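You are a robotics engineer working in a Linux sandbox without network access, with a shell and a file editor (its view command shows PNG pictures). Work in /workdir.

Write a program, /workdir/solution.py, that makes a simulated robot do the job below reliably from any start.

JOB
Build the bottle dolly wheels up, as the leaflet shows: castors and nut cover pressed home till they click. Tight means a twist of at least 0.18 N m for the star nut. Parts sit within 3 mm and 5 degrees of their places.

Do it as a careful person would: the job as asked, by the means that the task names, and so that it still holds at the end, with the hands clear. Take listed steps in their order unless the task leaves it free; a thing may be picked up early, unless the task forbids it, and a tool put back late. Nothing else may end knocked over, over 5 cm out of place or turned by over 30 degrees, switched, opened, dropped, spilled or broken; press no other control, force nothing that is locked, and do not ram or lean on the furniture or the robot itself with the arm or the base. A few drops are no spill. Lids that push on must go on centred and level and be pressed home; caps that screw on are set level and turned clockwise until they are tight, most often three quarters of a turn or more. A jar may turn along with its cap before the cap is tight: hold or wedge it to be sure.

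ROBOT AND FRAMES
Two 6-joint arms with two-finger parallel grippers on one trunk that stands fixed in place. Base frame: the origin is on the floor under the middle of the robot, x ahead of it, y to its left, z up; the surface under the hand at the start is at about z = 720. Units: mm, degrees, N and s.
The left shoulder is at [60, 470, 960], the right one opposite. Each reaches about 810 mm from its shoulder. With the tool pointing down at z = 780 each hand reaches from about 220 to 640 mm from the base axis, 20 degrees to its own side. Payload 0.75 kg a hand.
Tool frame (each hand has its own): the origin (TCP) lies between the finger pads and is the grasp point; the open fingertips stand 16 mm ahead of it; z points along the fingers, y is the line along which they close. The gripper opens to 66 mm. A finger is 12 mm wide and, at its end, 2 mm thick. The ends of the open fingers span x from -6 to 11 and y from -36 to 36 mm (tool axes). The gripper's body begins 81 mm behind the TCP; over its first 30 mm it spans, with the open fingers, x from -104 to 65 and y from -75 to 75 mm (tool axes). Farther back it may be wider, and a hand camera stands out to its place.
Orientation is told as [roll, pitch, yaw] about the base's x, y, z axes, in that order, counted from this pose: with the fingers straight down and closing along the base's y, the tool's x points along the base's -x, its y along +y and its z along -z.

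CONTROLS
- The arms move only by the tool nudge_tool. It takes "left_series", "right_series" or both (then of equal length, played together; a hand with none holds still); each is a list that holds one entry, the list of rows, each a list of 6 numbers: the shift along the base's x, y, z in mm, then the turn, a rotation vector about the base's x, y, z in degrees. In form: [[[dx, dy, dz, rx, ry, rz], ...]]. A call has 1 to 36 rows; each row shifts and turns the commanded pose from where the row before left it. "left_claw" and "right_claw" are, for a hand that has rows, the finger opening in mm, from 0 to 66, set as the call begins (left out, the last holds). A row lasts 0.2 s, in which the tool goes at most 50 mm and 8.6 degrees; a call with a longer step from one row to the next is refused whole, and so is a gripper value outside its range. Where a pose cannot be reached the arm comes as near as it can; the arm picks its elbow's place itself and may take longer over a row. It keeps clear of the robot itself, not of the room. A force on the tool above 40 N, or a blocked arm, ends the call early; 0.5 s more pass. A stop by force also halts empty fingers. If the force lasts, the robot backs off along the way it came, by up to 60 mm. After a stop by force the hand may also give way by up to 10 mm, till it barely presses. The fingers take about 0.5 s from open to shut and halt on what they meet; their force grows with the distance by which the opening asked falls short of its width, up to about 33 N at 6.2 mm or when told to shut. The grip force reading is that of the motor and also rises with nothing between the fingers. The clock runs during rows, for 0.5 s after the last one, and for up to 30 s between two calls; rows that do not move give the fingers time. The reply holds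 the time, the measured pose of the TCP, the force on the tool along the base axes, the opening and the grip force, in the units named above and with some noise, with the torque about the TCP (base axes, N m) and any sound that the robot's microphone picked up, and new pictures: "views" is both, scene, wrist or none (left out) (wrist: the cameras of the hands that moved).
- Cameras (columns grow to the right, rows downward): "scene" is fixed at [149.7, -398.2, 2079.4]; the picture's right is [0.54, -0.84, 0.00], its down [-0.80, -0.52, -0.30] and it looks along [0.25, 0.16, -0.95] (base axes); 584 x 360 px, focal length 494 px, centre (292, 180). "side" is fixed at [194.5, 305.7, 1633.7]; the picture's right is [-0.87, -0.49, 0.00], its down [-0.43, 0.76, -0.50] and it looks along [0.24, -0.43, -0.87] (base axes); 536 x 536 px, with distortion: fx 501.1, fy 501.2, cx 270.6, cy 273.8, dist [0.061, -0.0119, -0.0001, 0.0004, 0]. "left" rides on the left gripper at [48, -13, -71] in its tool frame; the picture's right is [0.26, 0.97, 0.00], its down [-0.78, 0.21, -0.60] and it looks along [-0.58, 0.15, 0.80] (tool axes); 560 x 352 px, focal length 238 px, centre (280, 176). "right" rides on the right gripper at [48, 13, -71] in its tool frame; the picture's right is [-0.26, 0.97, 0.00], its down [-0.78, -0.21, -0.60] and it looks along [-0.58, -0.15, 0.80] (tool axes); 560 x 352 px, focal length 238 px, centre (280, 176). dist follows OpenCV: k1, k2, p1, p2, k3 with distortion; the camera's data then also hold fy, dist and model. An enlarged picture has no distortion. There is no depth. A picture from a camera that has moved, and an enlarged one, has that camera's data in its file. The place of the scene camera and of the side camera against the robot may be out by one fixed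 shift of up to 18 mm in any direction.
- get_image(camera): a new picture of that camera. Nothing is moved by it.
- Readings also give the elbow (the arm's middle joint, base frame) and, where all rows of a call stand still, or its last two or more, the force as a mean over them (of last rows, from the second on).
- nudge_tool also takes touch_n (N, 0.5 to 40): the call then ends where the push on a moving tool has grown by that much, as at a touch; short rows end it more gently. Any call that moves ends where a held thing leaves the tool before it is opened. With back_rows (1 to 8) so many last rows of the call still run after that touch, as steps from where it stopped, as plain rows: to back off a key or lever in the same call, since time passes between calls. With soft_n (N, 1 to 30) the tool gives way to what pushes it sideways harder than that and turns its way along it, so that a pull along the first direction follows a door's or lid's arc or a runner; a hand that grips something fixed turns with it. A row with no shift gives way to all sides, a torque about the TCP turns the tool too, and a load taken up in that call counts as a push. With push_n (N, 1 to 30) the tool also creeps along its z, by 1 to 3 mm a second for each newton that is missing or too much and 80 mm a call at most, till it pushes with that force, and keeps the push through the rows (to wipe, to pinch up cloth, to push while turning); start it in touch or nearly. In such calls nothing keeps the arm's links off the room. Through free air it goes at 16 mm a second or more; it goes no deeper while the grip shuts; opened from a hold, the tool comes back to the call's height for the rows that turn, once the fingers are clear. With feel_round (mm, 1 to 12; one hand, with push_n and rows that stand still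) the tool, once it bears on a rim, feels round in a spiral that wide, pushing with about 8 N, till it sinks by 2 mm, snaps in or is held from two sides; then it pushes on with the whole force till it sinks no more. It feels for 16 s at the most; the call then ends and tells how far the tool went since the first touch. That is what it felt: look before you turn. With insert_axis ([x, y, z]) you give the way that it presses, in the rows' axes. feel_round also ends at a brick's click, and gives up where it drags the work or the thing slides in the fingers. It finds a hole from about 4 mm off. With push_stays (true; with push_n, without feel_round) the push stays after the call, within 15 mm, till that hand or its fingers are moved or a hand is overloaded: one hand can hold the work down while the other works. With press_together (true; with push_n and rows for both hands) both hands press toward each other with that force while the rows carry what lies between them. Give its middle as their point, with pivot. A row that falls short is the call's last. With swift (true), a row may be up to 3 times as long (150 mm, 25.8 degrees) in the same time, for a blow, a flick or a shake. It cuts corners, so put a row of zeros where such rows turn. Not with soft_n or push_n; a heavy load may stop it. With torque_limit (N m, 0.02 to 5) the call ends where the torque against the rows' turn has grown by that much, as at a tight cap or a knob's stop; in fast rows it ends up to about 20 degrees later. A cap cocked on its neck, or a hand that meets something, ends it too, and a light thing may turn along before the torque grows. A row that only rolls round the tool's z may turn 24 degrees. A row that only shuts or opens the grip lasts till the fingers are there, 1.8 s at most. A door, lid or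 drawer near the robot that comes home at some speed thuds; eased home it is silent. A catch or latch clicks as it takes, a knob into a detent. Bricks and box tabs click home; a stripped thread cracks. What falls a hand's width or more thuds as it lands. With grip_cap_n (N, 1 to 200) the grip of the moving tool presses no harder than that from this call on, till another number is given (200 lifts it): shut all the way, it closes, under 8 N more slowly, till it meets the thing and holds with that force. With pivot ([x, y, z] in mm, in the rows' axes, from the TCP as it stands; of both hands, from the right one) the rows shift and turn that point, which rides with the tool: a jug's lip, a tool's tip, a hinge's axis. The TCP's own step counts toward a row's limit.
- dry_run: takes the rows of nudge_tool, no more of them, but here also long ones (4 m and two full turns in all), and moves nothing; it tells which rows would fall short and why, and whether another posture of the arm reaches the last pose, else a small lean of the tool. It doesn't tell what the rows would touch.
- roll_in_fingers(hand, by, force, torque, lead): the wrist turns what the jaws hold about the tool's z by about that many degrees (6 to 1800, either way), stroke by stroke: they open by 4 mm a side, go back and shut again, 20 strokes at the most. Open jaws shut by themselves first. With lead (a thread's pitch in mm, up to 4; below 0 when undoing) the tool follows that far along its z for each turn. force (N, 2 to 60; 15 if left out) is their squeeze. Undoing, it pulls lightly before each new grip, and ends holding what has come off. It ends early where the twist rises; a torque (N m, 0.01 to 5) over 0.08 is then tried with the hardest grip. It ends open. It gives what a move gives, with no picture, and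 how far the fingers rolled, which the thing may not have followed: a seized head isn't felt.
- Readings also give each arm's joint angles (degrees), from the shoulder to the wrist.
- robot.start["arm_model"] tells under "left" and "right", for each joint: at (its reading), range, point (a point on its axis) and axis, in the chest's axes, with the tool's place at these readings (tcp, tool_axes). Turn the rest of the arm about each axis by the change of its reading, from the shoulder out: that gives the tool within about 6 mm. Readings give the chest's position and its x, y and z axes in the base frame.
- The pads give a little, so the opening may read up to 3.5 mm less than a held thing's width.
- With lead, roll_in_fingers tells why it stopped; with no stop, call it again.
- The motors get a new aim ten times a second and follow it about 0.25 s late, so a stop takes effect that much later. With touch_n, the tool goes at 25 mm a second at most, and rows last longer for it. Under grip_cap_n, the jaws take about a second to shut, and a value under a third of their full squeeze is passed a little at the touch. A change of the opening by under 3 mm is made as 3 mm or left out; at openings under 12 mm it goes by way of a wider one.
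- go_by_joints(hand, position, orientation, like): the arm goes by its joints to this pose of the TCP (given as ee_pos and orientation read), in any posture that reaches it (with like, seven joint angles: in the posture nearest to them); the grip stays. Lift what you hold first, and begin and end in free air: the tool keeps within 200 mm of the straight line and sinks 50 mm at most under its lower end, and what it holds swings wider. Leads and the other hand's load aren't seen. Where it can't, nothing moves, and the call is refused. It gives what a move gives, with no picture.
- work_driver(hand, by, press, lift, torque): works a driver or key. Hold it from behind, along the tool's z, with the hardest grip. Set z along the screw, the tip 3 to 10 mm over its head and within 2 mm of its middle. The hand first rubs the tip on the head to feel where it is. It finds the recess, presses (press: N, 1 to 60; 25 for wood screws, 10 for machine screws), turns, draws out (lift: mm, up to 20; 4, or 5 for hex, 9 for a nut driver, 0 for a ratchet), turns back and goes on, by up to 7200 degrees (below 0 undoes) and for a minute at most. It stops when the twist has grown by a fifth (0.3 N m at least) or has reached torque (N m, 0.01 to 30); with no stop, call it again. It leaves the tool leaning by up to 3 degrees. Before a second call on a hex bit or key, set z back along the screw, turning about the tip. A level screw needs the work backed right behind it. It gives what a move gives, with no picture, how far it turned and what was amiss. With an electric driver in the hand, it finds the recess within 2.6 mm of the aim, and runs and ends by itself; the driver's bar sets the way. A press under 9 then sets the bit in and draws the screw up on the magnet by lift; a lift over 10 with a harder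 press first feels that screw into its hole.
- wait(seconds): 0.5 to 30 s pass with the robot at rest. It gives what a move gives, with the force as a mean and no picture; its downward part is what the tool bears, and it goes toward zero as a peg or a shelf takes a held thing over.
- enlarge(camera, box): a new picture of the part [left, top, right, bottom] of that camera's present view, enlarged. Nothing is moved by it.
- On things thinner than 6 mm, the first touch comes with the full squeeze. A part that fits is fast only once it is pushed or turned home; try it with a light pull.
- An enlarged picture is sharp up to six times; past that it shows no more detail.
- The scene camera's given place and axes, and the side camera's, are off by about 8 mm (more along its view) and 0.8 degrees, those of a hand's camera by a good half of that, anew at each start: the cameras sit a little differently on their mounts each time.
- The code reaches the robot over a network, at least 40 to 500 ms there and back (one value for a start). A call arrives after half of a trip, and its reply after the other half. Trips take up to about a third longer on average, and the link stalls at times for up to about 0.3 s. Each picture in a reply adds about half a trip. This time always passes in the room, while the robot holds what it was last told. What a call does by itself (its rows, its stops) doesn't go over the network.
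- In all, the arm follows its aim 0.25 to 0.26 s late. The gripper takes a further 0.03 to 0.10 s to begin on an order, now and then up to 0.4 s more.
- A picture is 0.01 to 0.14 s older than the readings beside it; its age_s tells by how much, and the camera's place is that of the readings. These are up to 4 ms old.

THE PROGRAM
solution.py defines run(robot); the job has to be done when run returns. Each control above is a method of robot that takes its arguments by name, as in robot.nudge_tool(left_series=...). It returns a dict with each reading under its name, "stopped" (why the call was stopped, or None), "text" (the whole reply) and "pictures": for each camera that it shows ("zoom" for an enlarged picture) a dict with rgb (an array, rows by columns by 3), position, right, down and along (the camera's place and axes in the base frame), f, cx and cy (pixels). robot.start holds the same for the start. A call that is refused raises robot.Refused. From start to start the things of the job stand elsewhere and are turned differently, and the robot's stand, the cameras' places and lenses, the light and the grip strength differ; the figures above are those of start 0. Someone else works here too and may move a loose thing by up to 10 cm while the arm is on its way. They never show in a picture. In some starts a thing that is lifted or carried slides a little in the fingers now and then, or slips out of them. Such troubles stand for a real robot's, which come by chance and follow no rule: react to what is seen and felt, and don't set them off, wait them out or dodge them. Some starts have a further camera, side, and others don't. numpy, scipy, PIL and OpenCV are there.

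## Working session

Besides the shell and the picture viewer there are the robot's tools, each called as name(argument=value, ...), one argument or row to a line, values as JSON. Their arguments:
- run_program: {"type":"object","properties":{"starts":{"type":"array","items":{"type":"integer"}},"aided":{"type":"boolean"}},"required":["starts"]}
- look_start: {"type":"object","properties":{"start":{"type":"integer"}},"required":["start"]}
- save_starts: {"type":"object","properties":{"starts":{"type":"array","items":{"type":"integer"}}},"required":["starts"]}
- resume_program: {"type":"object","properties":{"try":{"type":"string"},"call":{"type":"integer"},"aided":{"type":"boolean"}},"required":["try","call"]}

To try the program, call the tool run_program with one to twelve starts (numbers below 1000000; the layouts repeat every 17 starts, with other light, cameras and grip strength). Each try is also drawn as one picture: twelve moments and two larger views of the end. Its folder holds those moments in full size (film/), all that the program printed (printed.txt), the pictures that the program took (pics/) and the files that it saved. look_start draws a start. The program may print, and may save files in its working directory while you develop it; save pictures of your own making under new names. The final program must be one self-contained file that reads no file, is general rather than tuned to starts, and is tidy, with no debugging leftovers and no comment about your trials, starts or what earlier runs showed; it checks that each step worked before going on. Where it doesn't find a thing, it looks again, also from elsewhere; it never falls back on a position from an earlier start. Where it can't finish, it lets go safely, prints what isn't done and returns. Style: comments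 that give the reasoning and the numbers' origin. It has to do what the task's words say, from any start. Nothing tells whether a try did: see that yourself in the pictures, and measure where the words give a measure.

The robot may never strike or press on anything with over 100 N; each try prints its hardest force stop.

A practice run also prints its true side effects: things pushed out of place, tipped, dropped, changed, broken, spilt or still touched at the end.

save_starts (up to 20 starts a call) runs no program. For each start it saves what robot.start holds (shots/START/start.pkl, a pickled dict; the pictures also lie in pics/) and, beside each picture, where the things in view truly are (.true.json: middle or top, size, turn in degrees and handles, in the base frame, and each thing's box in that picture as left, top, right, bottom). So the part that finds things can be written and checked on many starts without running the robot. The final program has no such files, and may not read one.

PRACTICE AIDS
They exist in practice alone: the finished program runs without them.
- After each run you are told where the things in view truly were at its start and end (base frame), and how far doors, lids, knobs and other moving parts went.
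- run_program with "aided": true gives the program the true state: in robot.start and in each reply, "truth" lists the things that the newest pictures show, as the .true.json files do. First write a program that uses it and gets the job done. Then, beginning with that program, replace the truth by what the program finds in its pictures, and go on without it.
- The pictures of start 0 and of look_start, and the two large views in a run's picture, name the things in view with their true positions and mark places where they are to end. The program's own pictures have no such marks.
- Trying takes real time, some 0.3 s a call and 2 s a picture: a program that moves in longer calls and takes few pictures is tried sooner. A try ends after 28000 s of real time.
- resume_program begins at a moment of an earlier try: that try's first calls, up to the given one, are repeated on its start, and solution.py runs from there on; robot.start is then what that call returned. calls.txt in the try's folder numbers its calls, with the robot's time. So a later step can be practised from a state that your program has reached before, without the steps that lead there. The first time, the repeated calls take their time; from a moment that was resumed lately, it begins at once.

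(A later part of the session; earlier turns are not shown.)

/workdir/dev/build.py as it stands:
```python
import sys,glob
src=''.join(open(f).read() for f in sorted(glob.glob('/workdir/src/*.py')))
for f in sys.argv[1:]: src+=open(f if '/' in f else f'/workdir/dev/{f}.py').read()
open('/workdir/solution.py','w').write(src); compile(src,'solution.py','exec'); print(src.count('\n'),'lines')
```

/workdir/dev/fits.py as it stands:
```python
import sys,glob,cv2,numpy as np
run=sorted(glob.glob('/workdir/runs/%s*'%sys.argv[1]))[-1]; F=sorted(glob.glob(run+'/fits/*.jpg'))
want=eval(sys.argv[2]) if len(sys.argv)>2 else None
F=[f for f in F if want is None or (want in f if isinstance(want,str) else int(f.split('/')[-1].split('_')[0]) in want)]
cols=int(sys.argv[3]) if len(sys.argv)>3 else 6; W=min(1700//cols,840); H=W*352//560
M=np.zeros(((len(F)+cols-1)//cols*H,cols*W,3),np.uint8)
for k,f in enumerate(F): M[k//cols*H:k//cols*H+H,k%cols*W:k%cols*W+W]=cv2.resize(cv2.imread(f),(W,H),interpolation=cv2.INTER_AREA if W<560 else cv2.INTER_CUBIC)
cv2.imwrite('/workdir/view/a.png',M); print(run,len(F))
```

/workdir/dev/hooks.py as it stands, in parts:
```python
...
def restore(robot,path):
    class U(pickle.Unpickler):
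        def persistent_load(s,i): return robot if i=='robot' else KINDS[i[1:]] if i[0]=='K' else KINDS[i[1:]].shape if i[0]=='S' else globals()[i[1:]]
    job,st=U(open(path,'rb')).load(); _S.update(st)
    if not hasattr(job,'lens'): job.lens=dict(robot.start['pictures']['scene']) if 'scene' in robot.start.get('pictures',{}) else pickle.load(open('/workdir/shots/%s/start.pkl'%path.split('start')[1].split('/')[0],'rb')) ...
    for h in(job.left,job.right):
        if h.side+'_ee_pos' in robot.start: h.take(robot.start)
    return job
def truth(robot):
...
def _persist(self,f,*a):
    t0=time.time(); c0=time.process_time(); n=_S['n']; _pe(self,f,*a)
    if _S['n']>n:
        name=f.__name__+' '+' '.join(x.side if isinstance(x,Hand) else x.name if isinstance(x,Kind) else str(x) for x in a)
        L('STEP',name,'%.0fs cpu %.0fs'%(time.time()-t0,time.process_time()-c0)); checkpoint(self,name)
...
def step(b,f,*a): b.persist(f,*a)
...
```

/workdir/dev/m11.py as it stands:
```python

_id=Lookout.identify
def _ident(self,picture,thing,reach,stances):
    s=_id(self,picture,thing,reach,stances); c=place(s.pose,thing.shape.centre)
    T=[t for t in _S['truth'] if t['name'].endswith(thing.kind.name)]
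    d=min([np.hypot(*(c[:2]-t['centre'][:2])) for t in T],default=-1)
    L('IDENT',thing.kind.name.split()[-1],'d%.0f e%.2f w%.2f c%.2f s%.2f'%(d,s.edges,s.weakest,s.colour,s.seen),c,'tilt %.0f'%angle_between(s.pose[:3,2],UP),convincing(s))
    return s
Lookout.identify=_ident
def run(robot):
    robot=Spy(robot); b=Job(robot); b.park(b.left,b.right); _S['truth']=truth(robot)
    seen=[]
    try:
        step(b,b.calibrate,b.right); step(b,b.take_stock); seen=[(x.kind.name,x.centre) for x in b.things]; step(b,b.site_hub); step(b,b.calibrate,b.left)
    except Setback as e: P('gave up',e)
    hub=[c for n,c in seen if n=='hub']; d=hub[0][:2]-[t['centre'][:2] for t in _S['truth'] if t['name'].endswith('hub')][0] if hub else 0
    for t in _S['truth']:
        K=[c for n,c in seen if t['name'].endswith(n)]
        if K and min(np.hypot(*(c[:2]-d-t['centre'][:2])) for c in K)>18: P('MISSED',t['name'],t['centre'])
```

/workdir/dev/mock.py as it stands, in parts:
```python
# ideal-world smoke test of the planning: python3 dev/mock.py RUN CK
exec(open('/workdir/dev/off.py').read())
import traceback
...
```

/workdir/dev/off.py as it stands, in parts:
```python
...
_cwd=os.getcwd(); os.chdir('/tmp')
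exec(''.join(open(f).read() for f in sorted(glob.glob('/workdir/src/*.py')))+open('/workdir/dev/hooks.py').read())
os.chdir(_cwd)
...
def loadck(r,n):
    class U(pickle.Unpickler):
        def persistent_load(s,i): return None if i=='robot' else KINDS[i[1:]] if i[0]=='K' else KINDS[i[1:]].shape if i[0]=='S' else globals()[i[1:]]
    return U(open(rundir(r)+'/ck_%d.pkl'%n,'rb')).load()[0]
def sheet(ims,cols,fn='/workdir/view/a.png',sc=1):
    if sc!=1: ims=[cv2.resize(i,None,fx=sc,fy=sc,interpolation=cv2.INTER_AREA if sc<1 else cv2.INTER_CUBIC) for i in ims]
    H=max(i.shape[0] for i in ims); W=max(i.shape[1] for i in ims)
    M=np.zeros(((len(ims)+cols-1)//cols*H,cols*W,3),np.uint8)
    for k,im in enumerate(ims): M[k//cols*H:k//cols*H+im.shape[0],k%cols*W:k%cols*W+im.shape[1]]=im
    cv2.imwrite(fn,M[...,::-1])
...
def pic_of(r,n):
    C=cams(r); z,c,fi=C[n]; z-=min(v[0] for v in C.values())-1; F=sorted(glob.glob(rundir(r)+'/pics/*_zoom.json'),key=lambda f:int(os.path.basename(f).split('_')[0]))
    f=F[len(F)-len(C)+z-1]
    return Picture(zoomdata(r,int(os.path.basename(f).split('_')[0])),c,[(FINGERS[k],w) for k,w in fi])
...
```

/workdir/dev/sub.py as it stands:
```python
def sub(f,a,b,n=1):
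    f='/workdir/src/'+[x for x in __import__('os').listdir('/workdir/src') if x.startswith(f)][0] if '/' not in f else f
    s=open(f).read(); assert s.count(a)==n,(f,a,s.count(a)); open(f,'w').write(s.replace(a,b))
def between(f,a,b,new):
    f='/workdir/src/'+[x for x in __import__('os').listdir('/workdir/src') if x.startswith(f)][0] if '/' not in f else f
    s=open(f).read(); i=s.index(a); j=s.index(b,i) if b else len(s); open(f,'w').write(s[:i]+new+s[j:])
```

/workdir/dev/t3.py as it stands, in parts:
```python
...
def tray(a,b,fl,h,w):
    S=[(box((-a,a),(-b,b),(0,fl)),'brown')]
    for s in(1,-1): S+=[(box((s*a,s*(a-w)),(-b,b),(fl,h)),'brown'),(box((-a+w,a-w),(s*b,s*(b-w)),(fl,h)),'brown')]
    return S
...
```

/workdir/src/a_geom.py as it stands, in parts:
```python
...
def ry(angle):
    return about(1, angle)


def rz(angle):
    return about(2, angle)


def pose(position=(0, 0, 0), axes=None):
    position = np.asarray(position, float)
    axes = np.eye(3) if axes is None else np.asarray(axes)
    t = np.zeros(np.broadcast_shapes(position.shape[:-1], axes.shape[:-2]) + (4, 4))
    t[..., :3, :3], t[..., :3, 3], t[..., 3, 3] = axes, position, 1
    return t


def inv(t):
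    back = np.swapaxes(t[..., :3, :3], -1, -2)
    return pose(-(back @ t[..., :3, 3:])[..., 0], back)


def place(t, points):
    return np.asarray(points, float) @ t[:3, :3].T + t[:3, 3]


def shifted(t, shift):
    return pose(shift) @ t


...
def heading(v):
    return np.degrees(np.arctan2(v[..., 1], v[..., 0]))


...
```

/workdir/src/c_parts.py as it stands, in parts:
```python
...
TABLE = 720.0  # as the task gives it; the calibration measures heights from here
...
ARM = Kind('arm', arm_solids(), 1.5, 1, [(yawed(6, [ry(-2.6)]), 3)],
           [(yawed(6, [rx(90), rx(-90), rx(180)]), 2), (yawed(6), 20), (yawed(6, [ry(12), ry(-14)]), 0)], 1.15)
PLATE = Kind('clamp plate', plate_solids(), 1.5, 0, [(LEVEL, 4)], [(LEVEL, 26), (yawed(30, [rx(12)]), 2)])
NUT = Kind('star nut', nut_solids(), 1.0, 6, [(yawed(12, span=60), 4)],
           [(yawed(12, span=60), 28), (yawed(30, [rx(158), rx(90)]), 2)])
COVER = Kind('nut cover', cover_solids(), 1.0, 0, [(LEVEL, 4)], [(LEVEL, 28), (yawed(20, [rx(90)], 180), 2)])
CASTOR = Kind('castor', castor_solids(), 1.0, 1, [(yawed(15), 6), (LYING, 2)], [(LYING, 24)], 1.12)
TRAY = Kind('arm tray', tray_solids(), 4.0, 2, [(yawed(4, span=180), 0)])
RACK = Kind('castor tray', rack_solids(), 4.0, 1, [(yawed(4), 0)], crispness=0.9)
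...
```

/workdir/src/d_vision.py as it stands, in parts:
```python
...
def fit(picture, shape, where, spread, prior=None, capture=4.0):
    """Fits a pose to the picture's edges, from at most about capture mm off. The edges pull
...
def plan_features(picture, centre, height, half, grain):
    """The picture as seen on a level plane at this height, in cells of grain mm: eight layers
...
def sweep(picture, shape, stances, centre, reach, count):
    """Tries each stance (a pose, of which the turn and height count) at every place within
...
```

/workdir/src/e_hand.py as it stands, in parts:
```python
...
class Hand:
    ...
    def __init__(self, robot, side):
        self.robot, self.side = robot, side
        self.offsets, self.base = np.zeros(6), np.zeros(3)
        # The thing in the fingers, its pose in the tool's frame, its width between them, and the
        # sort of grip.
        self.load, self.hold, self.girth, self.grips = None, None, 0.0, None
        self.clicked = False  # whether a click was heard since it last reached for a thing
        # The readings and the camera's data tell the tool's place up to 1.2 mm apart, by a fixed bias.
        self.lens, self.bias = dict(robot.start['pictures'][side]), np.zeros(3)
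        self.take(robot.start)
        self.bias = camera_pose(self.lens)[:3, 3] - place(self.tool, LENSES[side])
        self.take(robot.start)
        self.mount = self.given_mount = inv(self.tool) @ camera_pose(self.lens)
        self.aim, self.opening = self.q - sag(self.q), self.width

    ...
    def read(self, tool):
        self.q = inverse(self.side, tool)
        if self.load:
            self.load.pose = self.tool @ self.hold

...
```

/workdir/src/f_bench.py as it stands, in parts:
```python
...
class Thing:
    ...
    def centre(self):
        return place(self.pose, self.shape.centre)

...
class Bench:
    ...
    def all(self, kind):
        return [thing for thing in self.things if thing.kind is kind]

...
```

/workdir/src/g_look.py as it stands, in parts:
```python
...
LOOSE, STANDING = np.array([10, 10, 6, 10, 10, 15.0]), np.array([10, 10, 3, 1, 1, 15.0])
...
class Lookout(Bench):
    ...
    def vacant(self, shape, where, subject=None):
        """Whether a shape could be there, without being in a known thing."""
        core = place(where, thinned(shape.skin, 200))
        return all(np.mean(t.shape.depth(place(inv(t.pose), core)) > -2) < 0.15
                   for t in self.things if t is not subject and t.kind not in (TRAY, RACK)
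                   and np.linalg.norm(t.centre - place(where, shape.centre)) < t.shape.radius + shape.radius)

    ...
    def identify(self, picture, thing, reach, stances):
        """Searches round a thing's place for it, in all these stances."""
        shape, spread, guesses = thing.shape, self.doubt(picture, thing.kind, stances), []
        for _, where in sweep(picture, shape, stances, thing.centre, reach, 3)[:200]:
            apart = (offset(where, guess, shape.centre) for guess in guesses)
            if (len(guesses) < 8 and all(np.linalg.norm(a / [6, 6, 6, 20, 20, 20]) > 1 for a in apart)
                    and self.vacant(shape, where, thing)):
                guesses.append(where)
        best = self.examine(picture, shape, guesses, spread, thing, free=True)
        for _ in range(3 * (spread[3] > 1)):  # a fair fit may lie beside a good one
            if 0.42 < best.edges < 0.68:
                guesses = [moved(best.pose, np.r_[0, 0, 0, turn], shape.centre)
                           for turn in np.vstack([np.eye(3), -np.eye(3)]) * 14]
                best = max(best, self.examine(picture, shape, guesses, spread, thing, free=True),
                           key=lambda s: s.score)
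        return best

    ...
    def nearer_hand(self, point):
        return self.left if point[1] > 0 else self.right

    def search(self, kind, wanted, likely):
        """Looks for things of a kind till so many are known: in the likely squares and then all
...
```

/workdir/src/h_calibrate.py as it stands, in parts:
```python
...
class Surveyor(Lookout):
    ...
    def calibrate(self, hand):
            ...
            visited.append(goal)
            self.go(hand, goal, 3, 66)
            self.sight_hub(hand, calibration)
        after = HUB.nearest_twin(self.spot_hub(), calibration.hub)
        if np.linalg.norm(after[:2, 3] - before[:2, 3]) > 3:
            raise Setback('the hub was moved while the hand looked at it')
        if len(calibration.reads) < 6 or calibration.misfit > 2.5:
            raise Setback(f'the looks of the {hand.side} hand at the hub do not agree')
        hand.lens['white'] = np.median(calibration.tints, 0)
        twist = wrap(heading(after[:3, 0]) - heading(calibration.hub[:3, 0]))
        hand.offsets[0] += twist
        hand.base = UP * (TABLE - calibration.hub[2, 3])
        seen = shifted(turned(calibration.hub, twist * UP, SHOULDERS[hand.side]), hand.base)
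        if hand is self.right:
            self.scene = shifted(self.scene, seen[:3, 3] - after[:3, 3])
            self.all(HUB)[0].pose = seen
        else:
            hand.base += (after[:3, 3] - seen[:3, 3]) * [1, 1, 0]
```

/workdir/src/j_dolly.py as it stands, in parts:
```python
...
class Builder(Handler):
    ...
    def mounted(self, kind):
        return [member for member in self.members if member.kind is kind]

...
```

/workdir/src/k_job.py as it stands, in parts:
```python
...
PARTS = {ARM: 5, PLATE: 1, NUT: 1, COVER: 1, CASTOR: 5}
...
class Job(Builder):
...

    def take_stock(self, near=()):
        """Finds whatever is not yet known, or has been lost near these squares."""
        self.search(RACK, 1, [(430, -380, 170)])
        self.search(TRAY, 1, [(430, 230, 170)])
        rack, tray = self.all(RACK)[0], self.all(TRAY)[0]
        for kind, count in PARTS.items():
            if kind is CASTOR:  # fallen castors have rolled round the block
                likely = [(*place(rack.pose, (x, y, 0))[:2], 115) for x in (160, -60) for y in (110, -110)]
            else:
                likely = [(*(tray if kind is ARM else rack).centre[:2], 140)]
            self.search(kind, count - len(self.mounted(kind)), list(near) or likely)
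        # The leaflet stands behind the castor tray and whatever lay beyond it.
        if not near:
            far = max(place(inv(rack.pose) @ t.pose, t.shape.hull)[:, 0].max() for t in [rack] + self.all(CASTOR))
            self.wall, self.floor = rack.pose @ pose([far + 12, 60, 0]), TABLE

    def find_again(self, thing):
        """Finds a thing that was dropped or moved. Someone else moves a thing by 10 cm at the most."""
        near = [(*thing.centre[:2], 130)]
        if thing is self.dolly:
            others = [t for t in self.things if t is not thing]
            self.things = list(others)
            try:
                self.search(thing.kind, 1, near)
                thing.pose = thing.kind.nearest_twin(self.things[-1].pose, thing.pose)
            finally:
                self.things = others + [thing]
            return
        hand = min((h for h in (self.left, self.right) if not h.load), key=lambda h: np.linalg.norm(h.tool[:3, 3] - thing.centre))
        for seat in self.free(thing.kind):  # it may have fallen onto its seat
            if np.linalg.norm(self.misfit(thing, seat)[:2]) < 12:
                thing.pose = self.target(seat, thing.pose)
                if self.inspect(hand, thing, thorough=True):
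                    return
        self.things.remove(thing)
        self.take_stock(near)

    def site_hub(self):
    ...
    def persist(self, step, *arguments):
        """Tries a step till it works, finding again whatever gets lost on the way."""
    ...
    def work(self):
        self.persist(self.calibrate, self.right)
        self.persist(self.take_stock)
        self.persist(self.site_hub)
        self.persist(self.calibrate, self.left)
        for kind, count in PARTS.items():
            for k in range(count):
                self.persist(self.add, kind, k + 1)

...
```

```bash
cd /workdir; for d in runs/039_start*; do echo "$(basename $d) $(grep -c SETBACK $d/dev.log) setbacks; $(grep STEP $d/dev.log | sed 's/.*STEP //' | tr '\n' ';') $(ls $d | grep ck_ | tr '\n' ' ')"; done; grep -E "IDENT|SETBACK" runs/039_start35/dev.log | cut -c1-120; echo; grep -h IDENT runs/039_start*/dev.log | grep castor | awk '{d=substr($5,2)+0; if (d>22 || $NF=="False") print}' | cut -c1-120
```

```text
039_start34 1 setbacks; calibrate right 63s cpu 3s;take_stock  81s cpu 16s;site_hub  12s cpu 1s;calibrate left 64s cpu 3s; ck_28.pkl ck_62.pkl ck_68.pkl ck_94.pkl 
039_start35 0 setbacks; calibrate right 63s cpu 3s;take_stock  84s cpu 17s;site_hub  45s cpu 0s;calibrate left 58s cpu 3s; ck_112.pkl ck_28.pkl ck_64.pkl ck_85.pkl 
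039_start36 0 setbacks; calibrate right 72s cpu 3s;take_stock  58s cpu 10s;site_hub  54s cpu 0s;calibrate left 70s cpu 3s; ck_28.pkl ck_50.pkl ck_71.pkl ck_98.pkl 
039_start37 0 setbacks; calibrate right 65s cpu 4s;take_stock  71s cpu 15s;site_hub  44s cpu 0s;calibrate left 69s cpu 3s; ck_108.pkl ck_29.pkl ck_60.pkl ck_81.pkl 
039_start38 0 setbacks; calibrate right 69s cpu 3s;take_stock  73s cpu 13s;site_hub  38s cpu 0s;calibrate left 79s cpu 3s; ck_102.pkl ck_29.pkl ck_55.pkl ck_75.pkl 
039_start39 0 setbacks; calibrate right 63s cpu 3s;take_stock  70s cpu 14s;site_hub  35s cpu 1s;calibrate left 58s cpu 3s; ck_101.pkl ck_28.pkl ck_56.pkl ck_75.pkl 
039_start40 0 setbacks; calibrate right 71s cpu 4s;take_stock  73s cpu 12s;calibrate left 61s cpu 3s; ck_28.pkl ck_54.pkl ck_79.pkl 
039_start41 0 setbacks; calibrate right 77s cpu 3s;take_stock  65s cpu 12s;site_hub  45s cpu 1s;calibrate left 76s cpu 3s; ck_102.pkl ck_29.pkl ck_56.pkl ck_76.pkl 
039_start42 0 setbacks; calibrate right 69s cpu 3s;take_stock  86s cpu 20s;site_hub  45s cpu 1s;calibrate left 76s cpu 3s; ck_104.pkl ck_28.pkl ck_55.pkl ck_77.pkl 
039_start43 0 setbacks; calibrate right 73s cpu 3s;take_stock  106s cpu 17s;site_hub  51s cpu 0s;calibrate left 69s cpu 3s; ck_112.pkl ck_28.pkl ck_64.pkl ck_86.pkl 
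039_start44 0 setbacks; calibrate right 71s cpu 3s;take_stock  84s cpu 19s;site_hub  41s cpu 0s;calibrate left 58s cpu 3s; ck_111.pkl ck_29.pkl ck_63.pkl ck_85.pkl 
039_start45 0 setbacks; calibrate right 74s cpu 3s;take_stock  85s cpu 15s;site_hub  63s cpu 1s;calibrate left 64s cpu 3s; ck_105.pkl ck_28.pkl ck_56.pkl ck_79.pkl 
[5 7] IDENT hub d8 e0.79 w0.76 c0.87 s1.00 [400.85 -46.56 745.86] tilt 0 True
[27 51] IDENT hub d8 e0.79 w0.76 c0.89 s1.00 [400.84 -46.6  745.89] tilt 0 True
[30 51] IDENT tray d-1 e0.77 w0.69 c0.70 s0.84 [ 356.95 -377.18  732.08] tilt 0 True
[32 51] IDENT tray d-1 e0.68 w0.62 c0.63 s0.97 [379.43 256.07 725.63] tilt 0 True
[34 51] IDENT arm d7 e0.76 w0.53 c0.93 s0.87 [325.06 270.11 735.17] tilt 3 True
[35 51] IDENT arm d8 e0.76 w0.52 c0.93 s0.88 [379.63 255.13 735.16] tilt 3 True
[36 51] IDENT arm d7 e0.76 w0.53 c0.92 s0.87 [270.51 285.1  735.17] tilt 3 True
[37 51] IDENT arm d27 e0.29 w0.18 c0.81 s0.87 [445.76 258.66 734.95] tilt 3 False
[38 51] IDENT arm d15 e0.32 w0.26 c0.76 s0.87 [494.24 222.91 734.99] tilt 3 False
[39 51] IDENT arm d14 e0.31 w0.26 c0.76 s0.88 [439.43 237.98 734.98] tilt 3 False
[42 60] IDENT arm d40 e0.83 w0.80 c0.97 s0.74 [422.43 279.53 721.21] tilt 5 True
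[43 60] IDENT arm d46 e0.60 w0.46 c0.87 s0.95 [370.31 301.38 759.15] tilt 22 True
[46 64] IDENT plate d5 e0.79 w0.77 c0.96 s0.74 [ 256.16 -345.44  731.45] tilt 0 True
[48 64] IDENT nut d5 e0.65 w0.63 c0.83 s0.89 [ 249.5  -442.82  734.57] tilt 0 True
[50 64] IDENT cover d5 e0.87 w0.81 c1.00 s0.76 [ 320.01 -438.94  728.99] tilt 0 True
[52 64] IDENT castor d10 e0.73 w0.65 c0.90 s0.93 [ 400.77 -374.12  762.26] tilt 0 True
[53 64] IDENT castor d9 e0.74 w0.73 c0.79 s1.00 [ 533.29 -253.73  747.3 ] tilt 99 True
[54 64] IDENT castor d141 e0.30 w0.21 c0.66 s1.00 [ 571.94 -120.62  747.01] tilt 106 False
[55 64] IDENT castor d101 e0.32 w0.27 c0.59 s1.00 [ 612.55 -301.15  749.48] tilt 111 False
[56 64] IDENT castor d92 e0.33 w0.30 c0.50 s1.00 [ 611.53 -224.68  738.52] tilt 55 False
[58 64] IDENT castor d10 e0.73 w0.66 c0.88 s0.93 [ 404.05 -436.54  762.49] tilt 0 True
[59 64] IDENT castor d11 e0.73 w0.66 c0.90 s0.92 [ 473.39 -401.61  762.28] tilt 1 True
[60 64] IDENT castor d162 e0.32 w0.31 c0.51 s1.00 [ 623.8  -420.65  748.9 ] tilt 61 False
[61 64] IDENT castor d188 e0.37 w0.22 c0.40 s1.00 [ 607.32 -516.6   746.58] tilt 95 False
[62 64] IDENT castor d19 e0.32 w0.25 c0.49 s0.65 [ 377.19 -432.39  748.9 ] tilt 68 False
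[64 64] IDENT castor d5 e0.68 w0.67 c0.60 s1.00 [ 338.13 -322.31  741.56] tilt 91 True
[88 114] IDENT hub d30 e0.80 w0.77 c0.90 s1.00 [369.84 -36.34 745.8 ] tilt 0 True
[111 160] IDENT hub d30 e0.80 w0.77 c0.89 s1.00 [369.84 -36.37 745.8 ] tilt 0 True

[47 53] IDENT castor d25 e0.75 w0.75 c0.92 s1.00 [ 701.01 -337.22  743.15] tilt 90 True
[48 53] IDENT castor d26 e0.27 w0.06 c0.66 s0.42 [ 568.14 -325.7   743.51] tilt 93 False
[49 53] IDENT castor d30 e0.33 w0.13 c0.61 s0.91 [ 675.71 -338.23  748.92] tilt 61 False
[53 53] IDENT castor d138 e0.24 w0.18 c0.54 s1.00 [ 714.4  -578.88  743.12] tilt 109 False
[54 53] IDENT castor d171 e0.23 w0.18 c0.61 s1.00 [ 770.53 -573.85  745.93] tilt 118 False
[55 53] IDENT castor d177 e0.17 w0.09 c0.69 s1.00 [ 784.34 -564.95  748.33] tilt 72 False
[56 53] IDENT castor d131 e0.26 w0.21 c0.49 s1.00 [ 714.99 -570.75  740.38] tilt 79 False
[57 53] IDENT castor d144 e0.28 w0.25 c0.56 s1.00 [ 782.92 -449.26  749.47] tilt 116 False
[59 53] IDENT castor d11 e0.24 w0.17 c0.47 s0.95 [ 541.14 -321.95  748.89] tilt 106 False
[60 53] IDENT castor d14 e0.28 w0.20 c0.60 s0.86 [ 529.6  -336.78  748.85] tilt 109 False
[54 64] IDENT castor d141 e0.30 w0.21 c0.66 s1.00 [ 571.94 -120.62  747.01] tilt 106 False
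[55 64] IDENT castor d101 e0.32 w0.27 c0.59 s1.00 [ 612.55 -301.15  749.48] tilt 111 False
[56 64] IDENT castor d92 e0.33 w0.30 c0.50 s1.00 [ 611.53 -224.68  738.52] tilt 55 False
[60 64] IDENT castor d162 e0.32 w0.31 c0.51 s1.00 [ 623.8  -420.65  748.9 ] tilt 61 False
[61 64] IDENT castor d188 e0.37 w0.22 c0.40 s1.00 [ 607.32 -516.6   746.58] tilt 95 False
[62 64] IDENT castor d19 e0.32 w0.25 c0.49 s0.65 [ 377.19 -432.39  748.9 ] tilt 68 False
[51 52] IDENT castor d146 e0.33 w0.27 c0.62 s1.00 [ 663.41 -497.7   748.33] tilt 65 False
[52 52] IDENT castor d144 e0.32 w0.22 c0.63 s1.00 [ 662.13 -495.99  748.91] tilt 71 False
[53 52] IDENT castor d113 e0.26 w0.19 c0.65 s1.00 [ 623.1  -495.37  748.95] tilt 66 False
[54 52] IDENT castor d110 e0.33 w0.17 c0.57 s1.00 [ 622.06 -491.94  748.92] tilt 68 False
[55 52] IDENT castor d151 e0.38 w0.37 c0.43 s1.00 [ 691.92 -419.63  748.91] tilt 63 False
[58 52] IDENT castor d114 e0.33 w0.18 c0.08 s1.00 [ 313.29 -243.    762.  ] tilt 2 False
[51 55] IDENT castor d144 e0.48 w0.34 c0.65 s1.00 [ 613.61 -105.02  748.35] tilt 99 False
[52 55] IDENT castor d32 e0.36 w0.29 c0.67 s0.73 [ 557.22 -328.44  743.49] tilt 88 False
[53 55] IDENT castor d133 e0.51 w0.43 c0.64 s1.00 [ 613.88 -118.9   762.04] tilt 11 False
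[48 49] IDENT castor d186 e0.49 w0.32 c0.68 s1.00 [ 635.68 -100.79  761.94] tilt 18 False
[50 49] IDENT castor d28 e0.40 w0.23 c0.71 s1.00 [ 560.83 -263.19  762.  ] tilt 8 False
[52 49] IDENT castor d30 e0.22 w0.20 c0.27 s0.57 [ 523.45 -308.54  746.65] tilt 87 False
[53 49] IDENT castor d167 e0.44 w0.35 c0.69 s1.00 [ 640.51 -121.65  761.98] tilt 24 False
[54 49] IDENT castor d38 e0.38 w0.24 c0.52 s0.94 [ 622.29 -280.51  762.01] tilt 7 False
[50 54] IDENT castor d31 e0.33 w0.28 c0.43 s0.78 [ 374.03 -261.39  738.54] tilt 60 False
[51 54] IDENT castor d47 e0.42 w0.30 c0.48 s0.99 [ 510.94 -330.15  762.01] tilt 7 False
[52 54] IDENT castor d175 e0.42 w0.30 c0.53 s1.00 [ 572.42 -103.01  761.96] tilt 3 False
[49 58] IDENT castor d216 e0.40 w0.31 c0.38 s1.00 [625.22 -88.46 761.98] tilt 5 False
[51 58] IDENT castor d28 e0.31 w0.23 c0.63 s0.34 [ 477.39 -291.1   739.46] tilt 90 False
[52 58] IDENT castor d17 e0.36 w0.35 c0.54 s0.88 [ 558.14 -336.94  749.48] tilt 113 False
[53 58] IDENT castor d27 e0.34 w0.24 c0.41 s0.40 [ 472.02 -236.85  739.37] tilt 69 False
[49 54] IDENT castor d22 e0.42 w0.40 c0.64 s0.73 [ 434.42 -270.63  737.91] tilt 53 False
[50 54] IDENT castor d19 e0.28 w0.23 c0.52 s0.76 [ 522.39 -366.64  749.49] tilt 106 False
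[51 54] IDENT castor d20 e0.17 w0.09 c0.65 s0.47 [ 459.06 -337.29  743.5 ] tilt 85 False
[53 54] IDENT castor d26 e0.43 w0.17 c0.72 s1.00 [ 444.43 -264.05  762.08] tilt 5 False
[60 82] IDENT castor d108 e0.37 w0.34 c0.57 s1.00 [ 767.8  -309.08  749.49] tilt 118 False
[61 82] IDENT castor d617 e0.00 w0.00 c0.00 s0.00 [ 8.5  0.  36. ] tilt 0 False
[49 52] IDENT castor d29 e0.38 w0.23 c0.82 s0.99 [ 505.29 -356.84  762.01] tilt 4 False
[50 52] IDENT castor d37 e0.28 w0.23 c0.61 s1.00 [ 664.98 -331.27  762.  ] tilt 2 False
[51 52] IDENT castor d37 e0.29 w0.24 c0.59 s1.00 [ 665.91 -332.02  762.  ] tilt 4 False
[52 52] IDENT castor d179 e0.46 w0.39 c0.60 s1.00 [ 681.41 -190.17  761.99] tilt 8 False
[54 52] IDENT castor d57 e0.48 w0.25 c0.38 s1.00 [ 687.55 -321.1   762.11] tilt 11 False
[57 52] IDENT castor d42 e0.30 w0.11 c0.72 s0.89 [ 517.92 -556.    746.68] tilt 92 False
[58 52] IDENT castor d162 e0.37 w0.27 c0.45 s1.00 [ 660.46 -605.87  748.89] tilt 70 False
[59 52] IDENT castor d25 e0.40 w0.36 c0.72 s0.99 [ 512.48 -578.32  762.03] tilt 3 False
[60 52] IDENT castor d22 e0.17 w0.08 c0.43 s0.40 [ 575.85 -493.97  744.02] tilt 94 False
[61 52] IDENT castor d155 e0.26 w0.25 c0.39 s1.00 [ 725.08 -505.06  761.96] tilt 4 False
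[48 59] IDENT castor d24 e0.47 w0.45 c0.66 s0.98 [ 636.02 -341.42  737.93] tilt 66 False
[49 59] IDENT castor d28 e0.42 w0.29 c0.76 s1.00 [ 517.68 -251.09  762.01] tilt 10 False
[52 59] IDENT castor d241 e0.53 w0.41 c0.26 s1.00 [ 707.23 -104.47  762.05] tilt 14 False
[53 59] IDENT castor d19 e0.49 w0.31 c0.59 s0.44 [ 517.58 -261.55  743.59] tilt 82 False
[54 59] IDENT castor d11 e0.28 w0.25 c0.58 s0.29 [ 512.56 -329.8   736.79] tilt 77 False
```

```bash
cd /workdir && grep -E "fit#.* arm" runs/039_start35/dev.log | cut -c1-110; python3 dev/fits.py 039_start35 "'_arm'" 4
```

```text
[34 51] fit#14 arm e0.76 w0.53 c0.93 s0.87 [325.1 270.1 735.2] yaw -105.4 tilt 2.6 px/mm 2.6
[35 51] fit#15 arm e0.76 w0.52 c0.93 s0.88 [379.6 255.1 735.2] yaw -105.4 tilt 2.6 px/mm 2.6
[36 51] fit#16 arm e0.76 w0.53 c0.92 s0.87 [270.5 285.1 735.2] yaw -105.4 tilt 2.6 px/mm 2.7
[37 51] fit#17 arm e0.29 w0.18 c0.81 s0.87 [445.8 258.7 735. ] yaw 76.0 tilt 2.6 px/mm 2.5
[38 51] fit#18 arm e0.32 w0.26 c0.76 s0.87 [494.2 222.9 735. ] yaw -112.4 tilt 2.6 px/mm 2.5
[39 51] fit#19 arm e0.31 w0.26 c0.76 s0.88 [439.4 238.  735. ] yaw -112.2 tilt 2.6 px/mm 2.5
[42 60] fit#20 arm e0.83 w0.80 c0.97 s0.74 [422.4 279.5 721.2] yaw -108.3 tilt 4.6 px/mm 1.6
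[43 60] fit#21 arm e0.57 w0.39 c0.85 s0.98 [368.1 303.4 754.2] yaw -108.1 tilt 21.4 px/mm 1.7
[43 60] fit#22 arm e0.60 w0.46 c0.87 s0.95 [370.3 301.4 759.1] yaw -109.7 tilt 22.1 px/mm 1.8
[43 60] fit#23 arm e0.57 w0.46 c0.88 s0.98 [370.9 301.3 759.1] yaw -109.4 tilt 21.4 px/mm 1.8
[43 60] fit#24 arm e0.57 w0.46 c0.88 s0.98 [370.9 301.3 759.1] yaw -109.4 tilt 21.4 px/mm 1.8
/workdir/runs/039_start35 11
```

View /workdir/view/a.png

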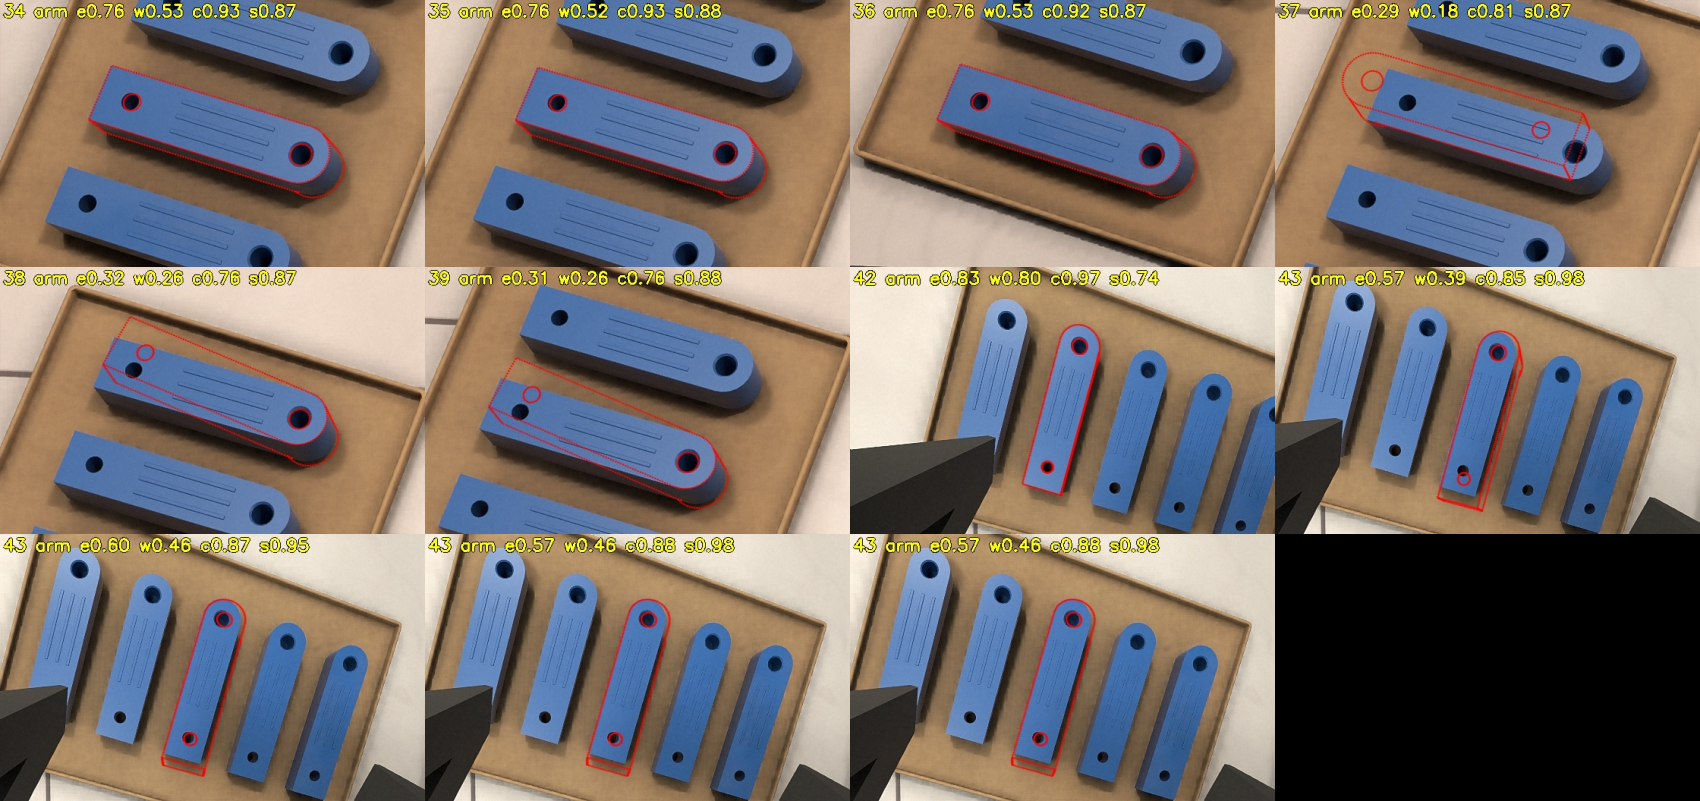

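```bash
cd /workdir && cat > dev/t19.py <<'EOF'
exec(open('/workdir/dev/off.py').read())
b=loadck('039_start35',64)
for n,c in ((39,(433,240)),(38,(487,226))):
    p=pic_of('039_start35',n); p.white=b.lens['white']
    for s,w in sweep(p,ARM.shape,ARM.usual,np.array([*c,735.]),25,3)[:7]:
        f=fit(p,ARM.shape,w,STANDING*[1,1,.1,.05,.05,1]); print(n,'%.3f'%s,place(w,ARM.shape.centre),'%.0f'%heading(w[:3,0]),'-> e%.2f'%f.edges,place(f.pose,ARM.shape.centre),'%.0f'%heading(f.pose[:3,0]))
    w=pose([*c,723+2.9],rz(-105.4)@ry(-2.6)); w=shifted(w,[0,0,735.2-place(w,ARM.shape.centre)[2]])
    print('true',[('%.3f'%s,place(x,ARM.shape.centre)) for s,x in sweep(p,ARM.shape,[w],np.array([*c,735.]),25,1)[:1]])
    L_=plan_features(p,np.array([*c,735.]),735,40,2.5)
    ims=[np.repeat(np.clip(l*255,0,255).astype(np.uint8)[...,None],3,2) for l in L_[:10]]
sheet(ims,5,sc=4)
EOF
python3 dev/t19.py
```

```text
39 0.804 [438.   240.   734.96] -108 -> e0.71 [434.23 240.18 735.16] -105
39 0.804 [438.   240.   734.96] -108 -> e0.71 [434.23 240.18 735.16] -105
39 0.723 [433.   240.   734.96] -102 -> e0.71 [434.23 240.18 735.16] -105
39 0.711 [433.   240.   734.96] 66 -> e0.26 [430.36 240.99 734.94] 71
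39 0.710 [438.   240.   734.96] 78 -> e0.56 [434.37 240.31 734.92] 76
39 0.707 [438.   240.   734.96] -114 -> e0.30 [439.4  238.   734.99] -112
39 0.699 [438.   240.   734.96] 72 -> e0.56 [434.37 240.33 734.92] 76
true [('0.794', array([438. , 240. , 735.2]))]
38 0.765 [492.   226.   734.96] -108 -> e0.72 [488.8  225.19 735.15] -105
38 0.765 [492.   226.   734.96] -108 -> e0.72 [488.8  225.19 735.15] -105
38 0.724 [497.   226.   734.96] -114 -> e0.33 [497.96 221.17 734.99] -117
38 0.712 [492.   226.   734.96] -102 -> e0.72 [488.8  225.19 735.15] -105
38 0.709 [492.   226.   734.96] 78 -> e0.56 [489.22 226.52 734.97] 76
38 0.680 [497.   236.   734.96] 72 -> e0.20 [496.29 233.48 734.99] 70
38 0.637 [497.   241.   734.96] 78 -> e0.52 [494.09 245.39 734.95] 76
true [('0.781', array([492. , 226. , 735.2]))]
```

View /workdir/view/a.png

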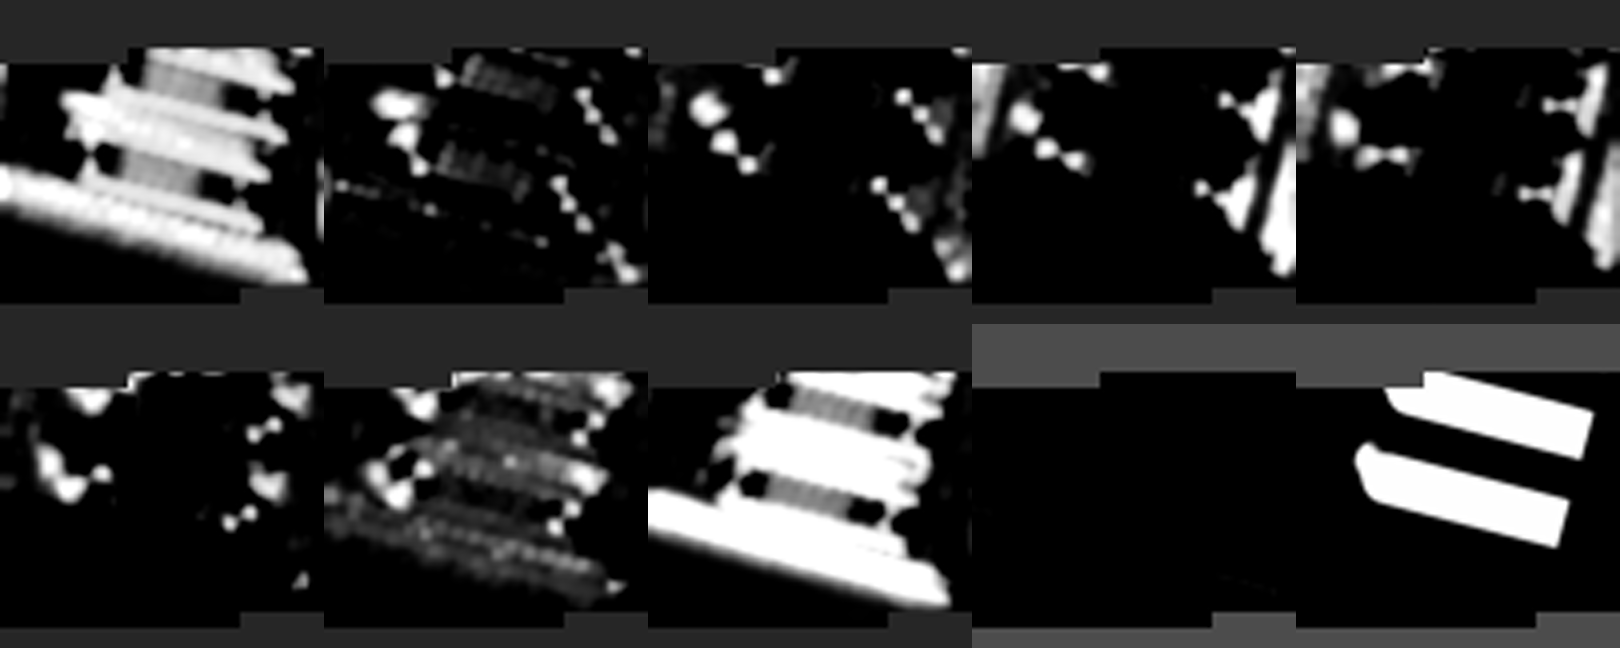

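```bash
cd /workdir && python3 - <<'EOF'
exec(open('/workdir/dev/sub.py').read())
sub('g_',"""            if (len(guesses) < 8 and all(np.linalg.norm(a / [6, 6, 6, 20, 20, 20]) > 1 for a in apart)
                    and self.vacant(shape, where, thing)):
""","""            if (len(guesses) < 8 and all(np.linalg.norm(a / capture) > 1 for a in apart)
                    and self.vacant(shape, where, thing)):
""")
sub('g_',"""        for _, where in sweep(picture, shape, stances, thing.centre, reach, 3)[:200]:
""","""        capture = [6, 6, 6, 20, 20, 20 if shape.radius < 50 else 5]  # from how far off a fit gets there
        for _, where in sweep(picture, shape, stances, thing.centre, reach, 3)[:200]:
""")
sub('g_',"return self.left if point[1] > 0 else self.right","return self.left if point[1] > 0 and self.left.calibrated else self.right")
sub('e_',"        self.offsets, self.base = np.zeros(6), np.zeros(3)\n","        self.offsets, self.base, self.calibrated = np.zeros(6), np.zeros(3), False\n")
sub('h_',"        hand.lens['white'] = np.median(calibration.tints, 0)\n","        hand.lens['white'], hand.calibrated = np.median(calibration.tints, 0), True\n")
between('k_',"    def take_stock(","    def find_again","""    def take_stock(self):
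        \"\"\"Finds the castor tray with its parts, and the arm tray. The arms wait for the left hand.\"\"\"
        self.search(RACK, 1, [(430, -380, 170)])
        self.search(TRAY, 1, [(430, 230, 170)])
        rack = self.all(RACK)[0]
        for kind in (PLATE, NUT, COVER):
            self.search(kind, 1, [(*rack.centre[:2], 140)])
        # Fallen castors have rolled round the block.
        self.search(CASTOR, 5, [(*place(rack.pose, (x, y, 0))[:2], 115) for x in (160, -60) for y in (110, -110)])
        # The leaflet stands behind the castor tray and whatever lies beyond it.
        far = max(place(inv(rack.pose) @ t.pose, t.shape.hull)[:, 0].max() for t in [rack] + self.all(CASTOR))
        self.wall, self.floor = rack.pose @ pose([far + 12, 60, 0]), TABLE

""")
sub('k_',"""        self.things.remove(thing)
        self.take_stock(near)
""","""        if thing in self.things:
            self.things.remove(thing)
        self.search(thing.kind, PARTS[thing.kind] - len(self.mounted(thing.kind)), near)
""")
sub('k_',"""        self.persist(self.calibrate, self.left)
""","""        self.persist(self.calibrate, self.left)
        self.persist(self.search, ARM, 5, [(*self.all(TRAY)[0].centre[:2], 140)])
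""")
h='/workdir/dev/hooks.py'
sub(h,"    for h in(job.left,job.right):\n        if h.side+","    for h in(job.left,job.right):\n        h.calibrated=True\n        if h.side+")
sub(h,"else str(x) for x in a)","else str(x)[:3] for x in a)")
s=open('dev/m11.py').read()
s=s.replace("step(b,b.take_stock); seen=[(x.kind.name,x.centre) for x in b.things]; step(b,b.site_hub); step(b,b.calibrate,b.left)","step(b,b.take_stock); seen=[(x.kind.name,x.centre) for x in b.things]; step(b,b.site_hub); step(b,b.calibrate,b.left); step(b,b.search,ARM,5,[(*b.all(TRAY)[0].centre[:2],140)]); seen+=[('arm',x.centre) for x in b.all(ARM)]")
open('dev/m11.py','w').write(s)
EOF
grep -B1 -A1 SETBACK runs/039_start34/dev.log | cut -c1-150; python3 dev/build.py hooks m11
```

```text
[68 84] IDENT hub d54 e0.77 w0.73 c0.94 s0.82 [ 474.2  -109.91  745.81] tilt 1 True
[68 84] SETBACK the hub was not where it had been
[68 84] STEP site_hub  12s cpu 1s
2318 lines
```

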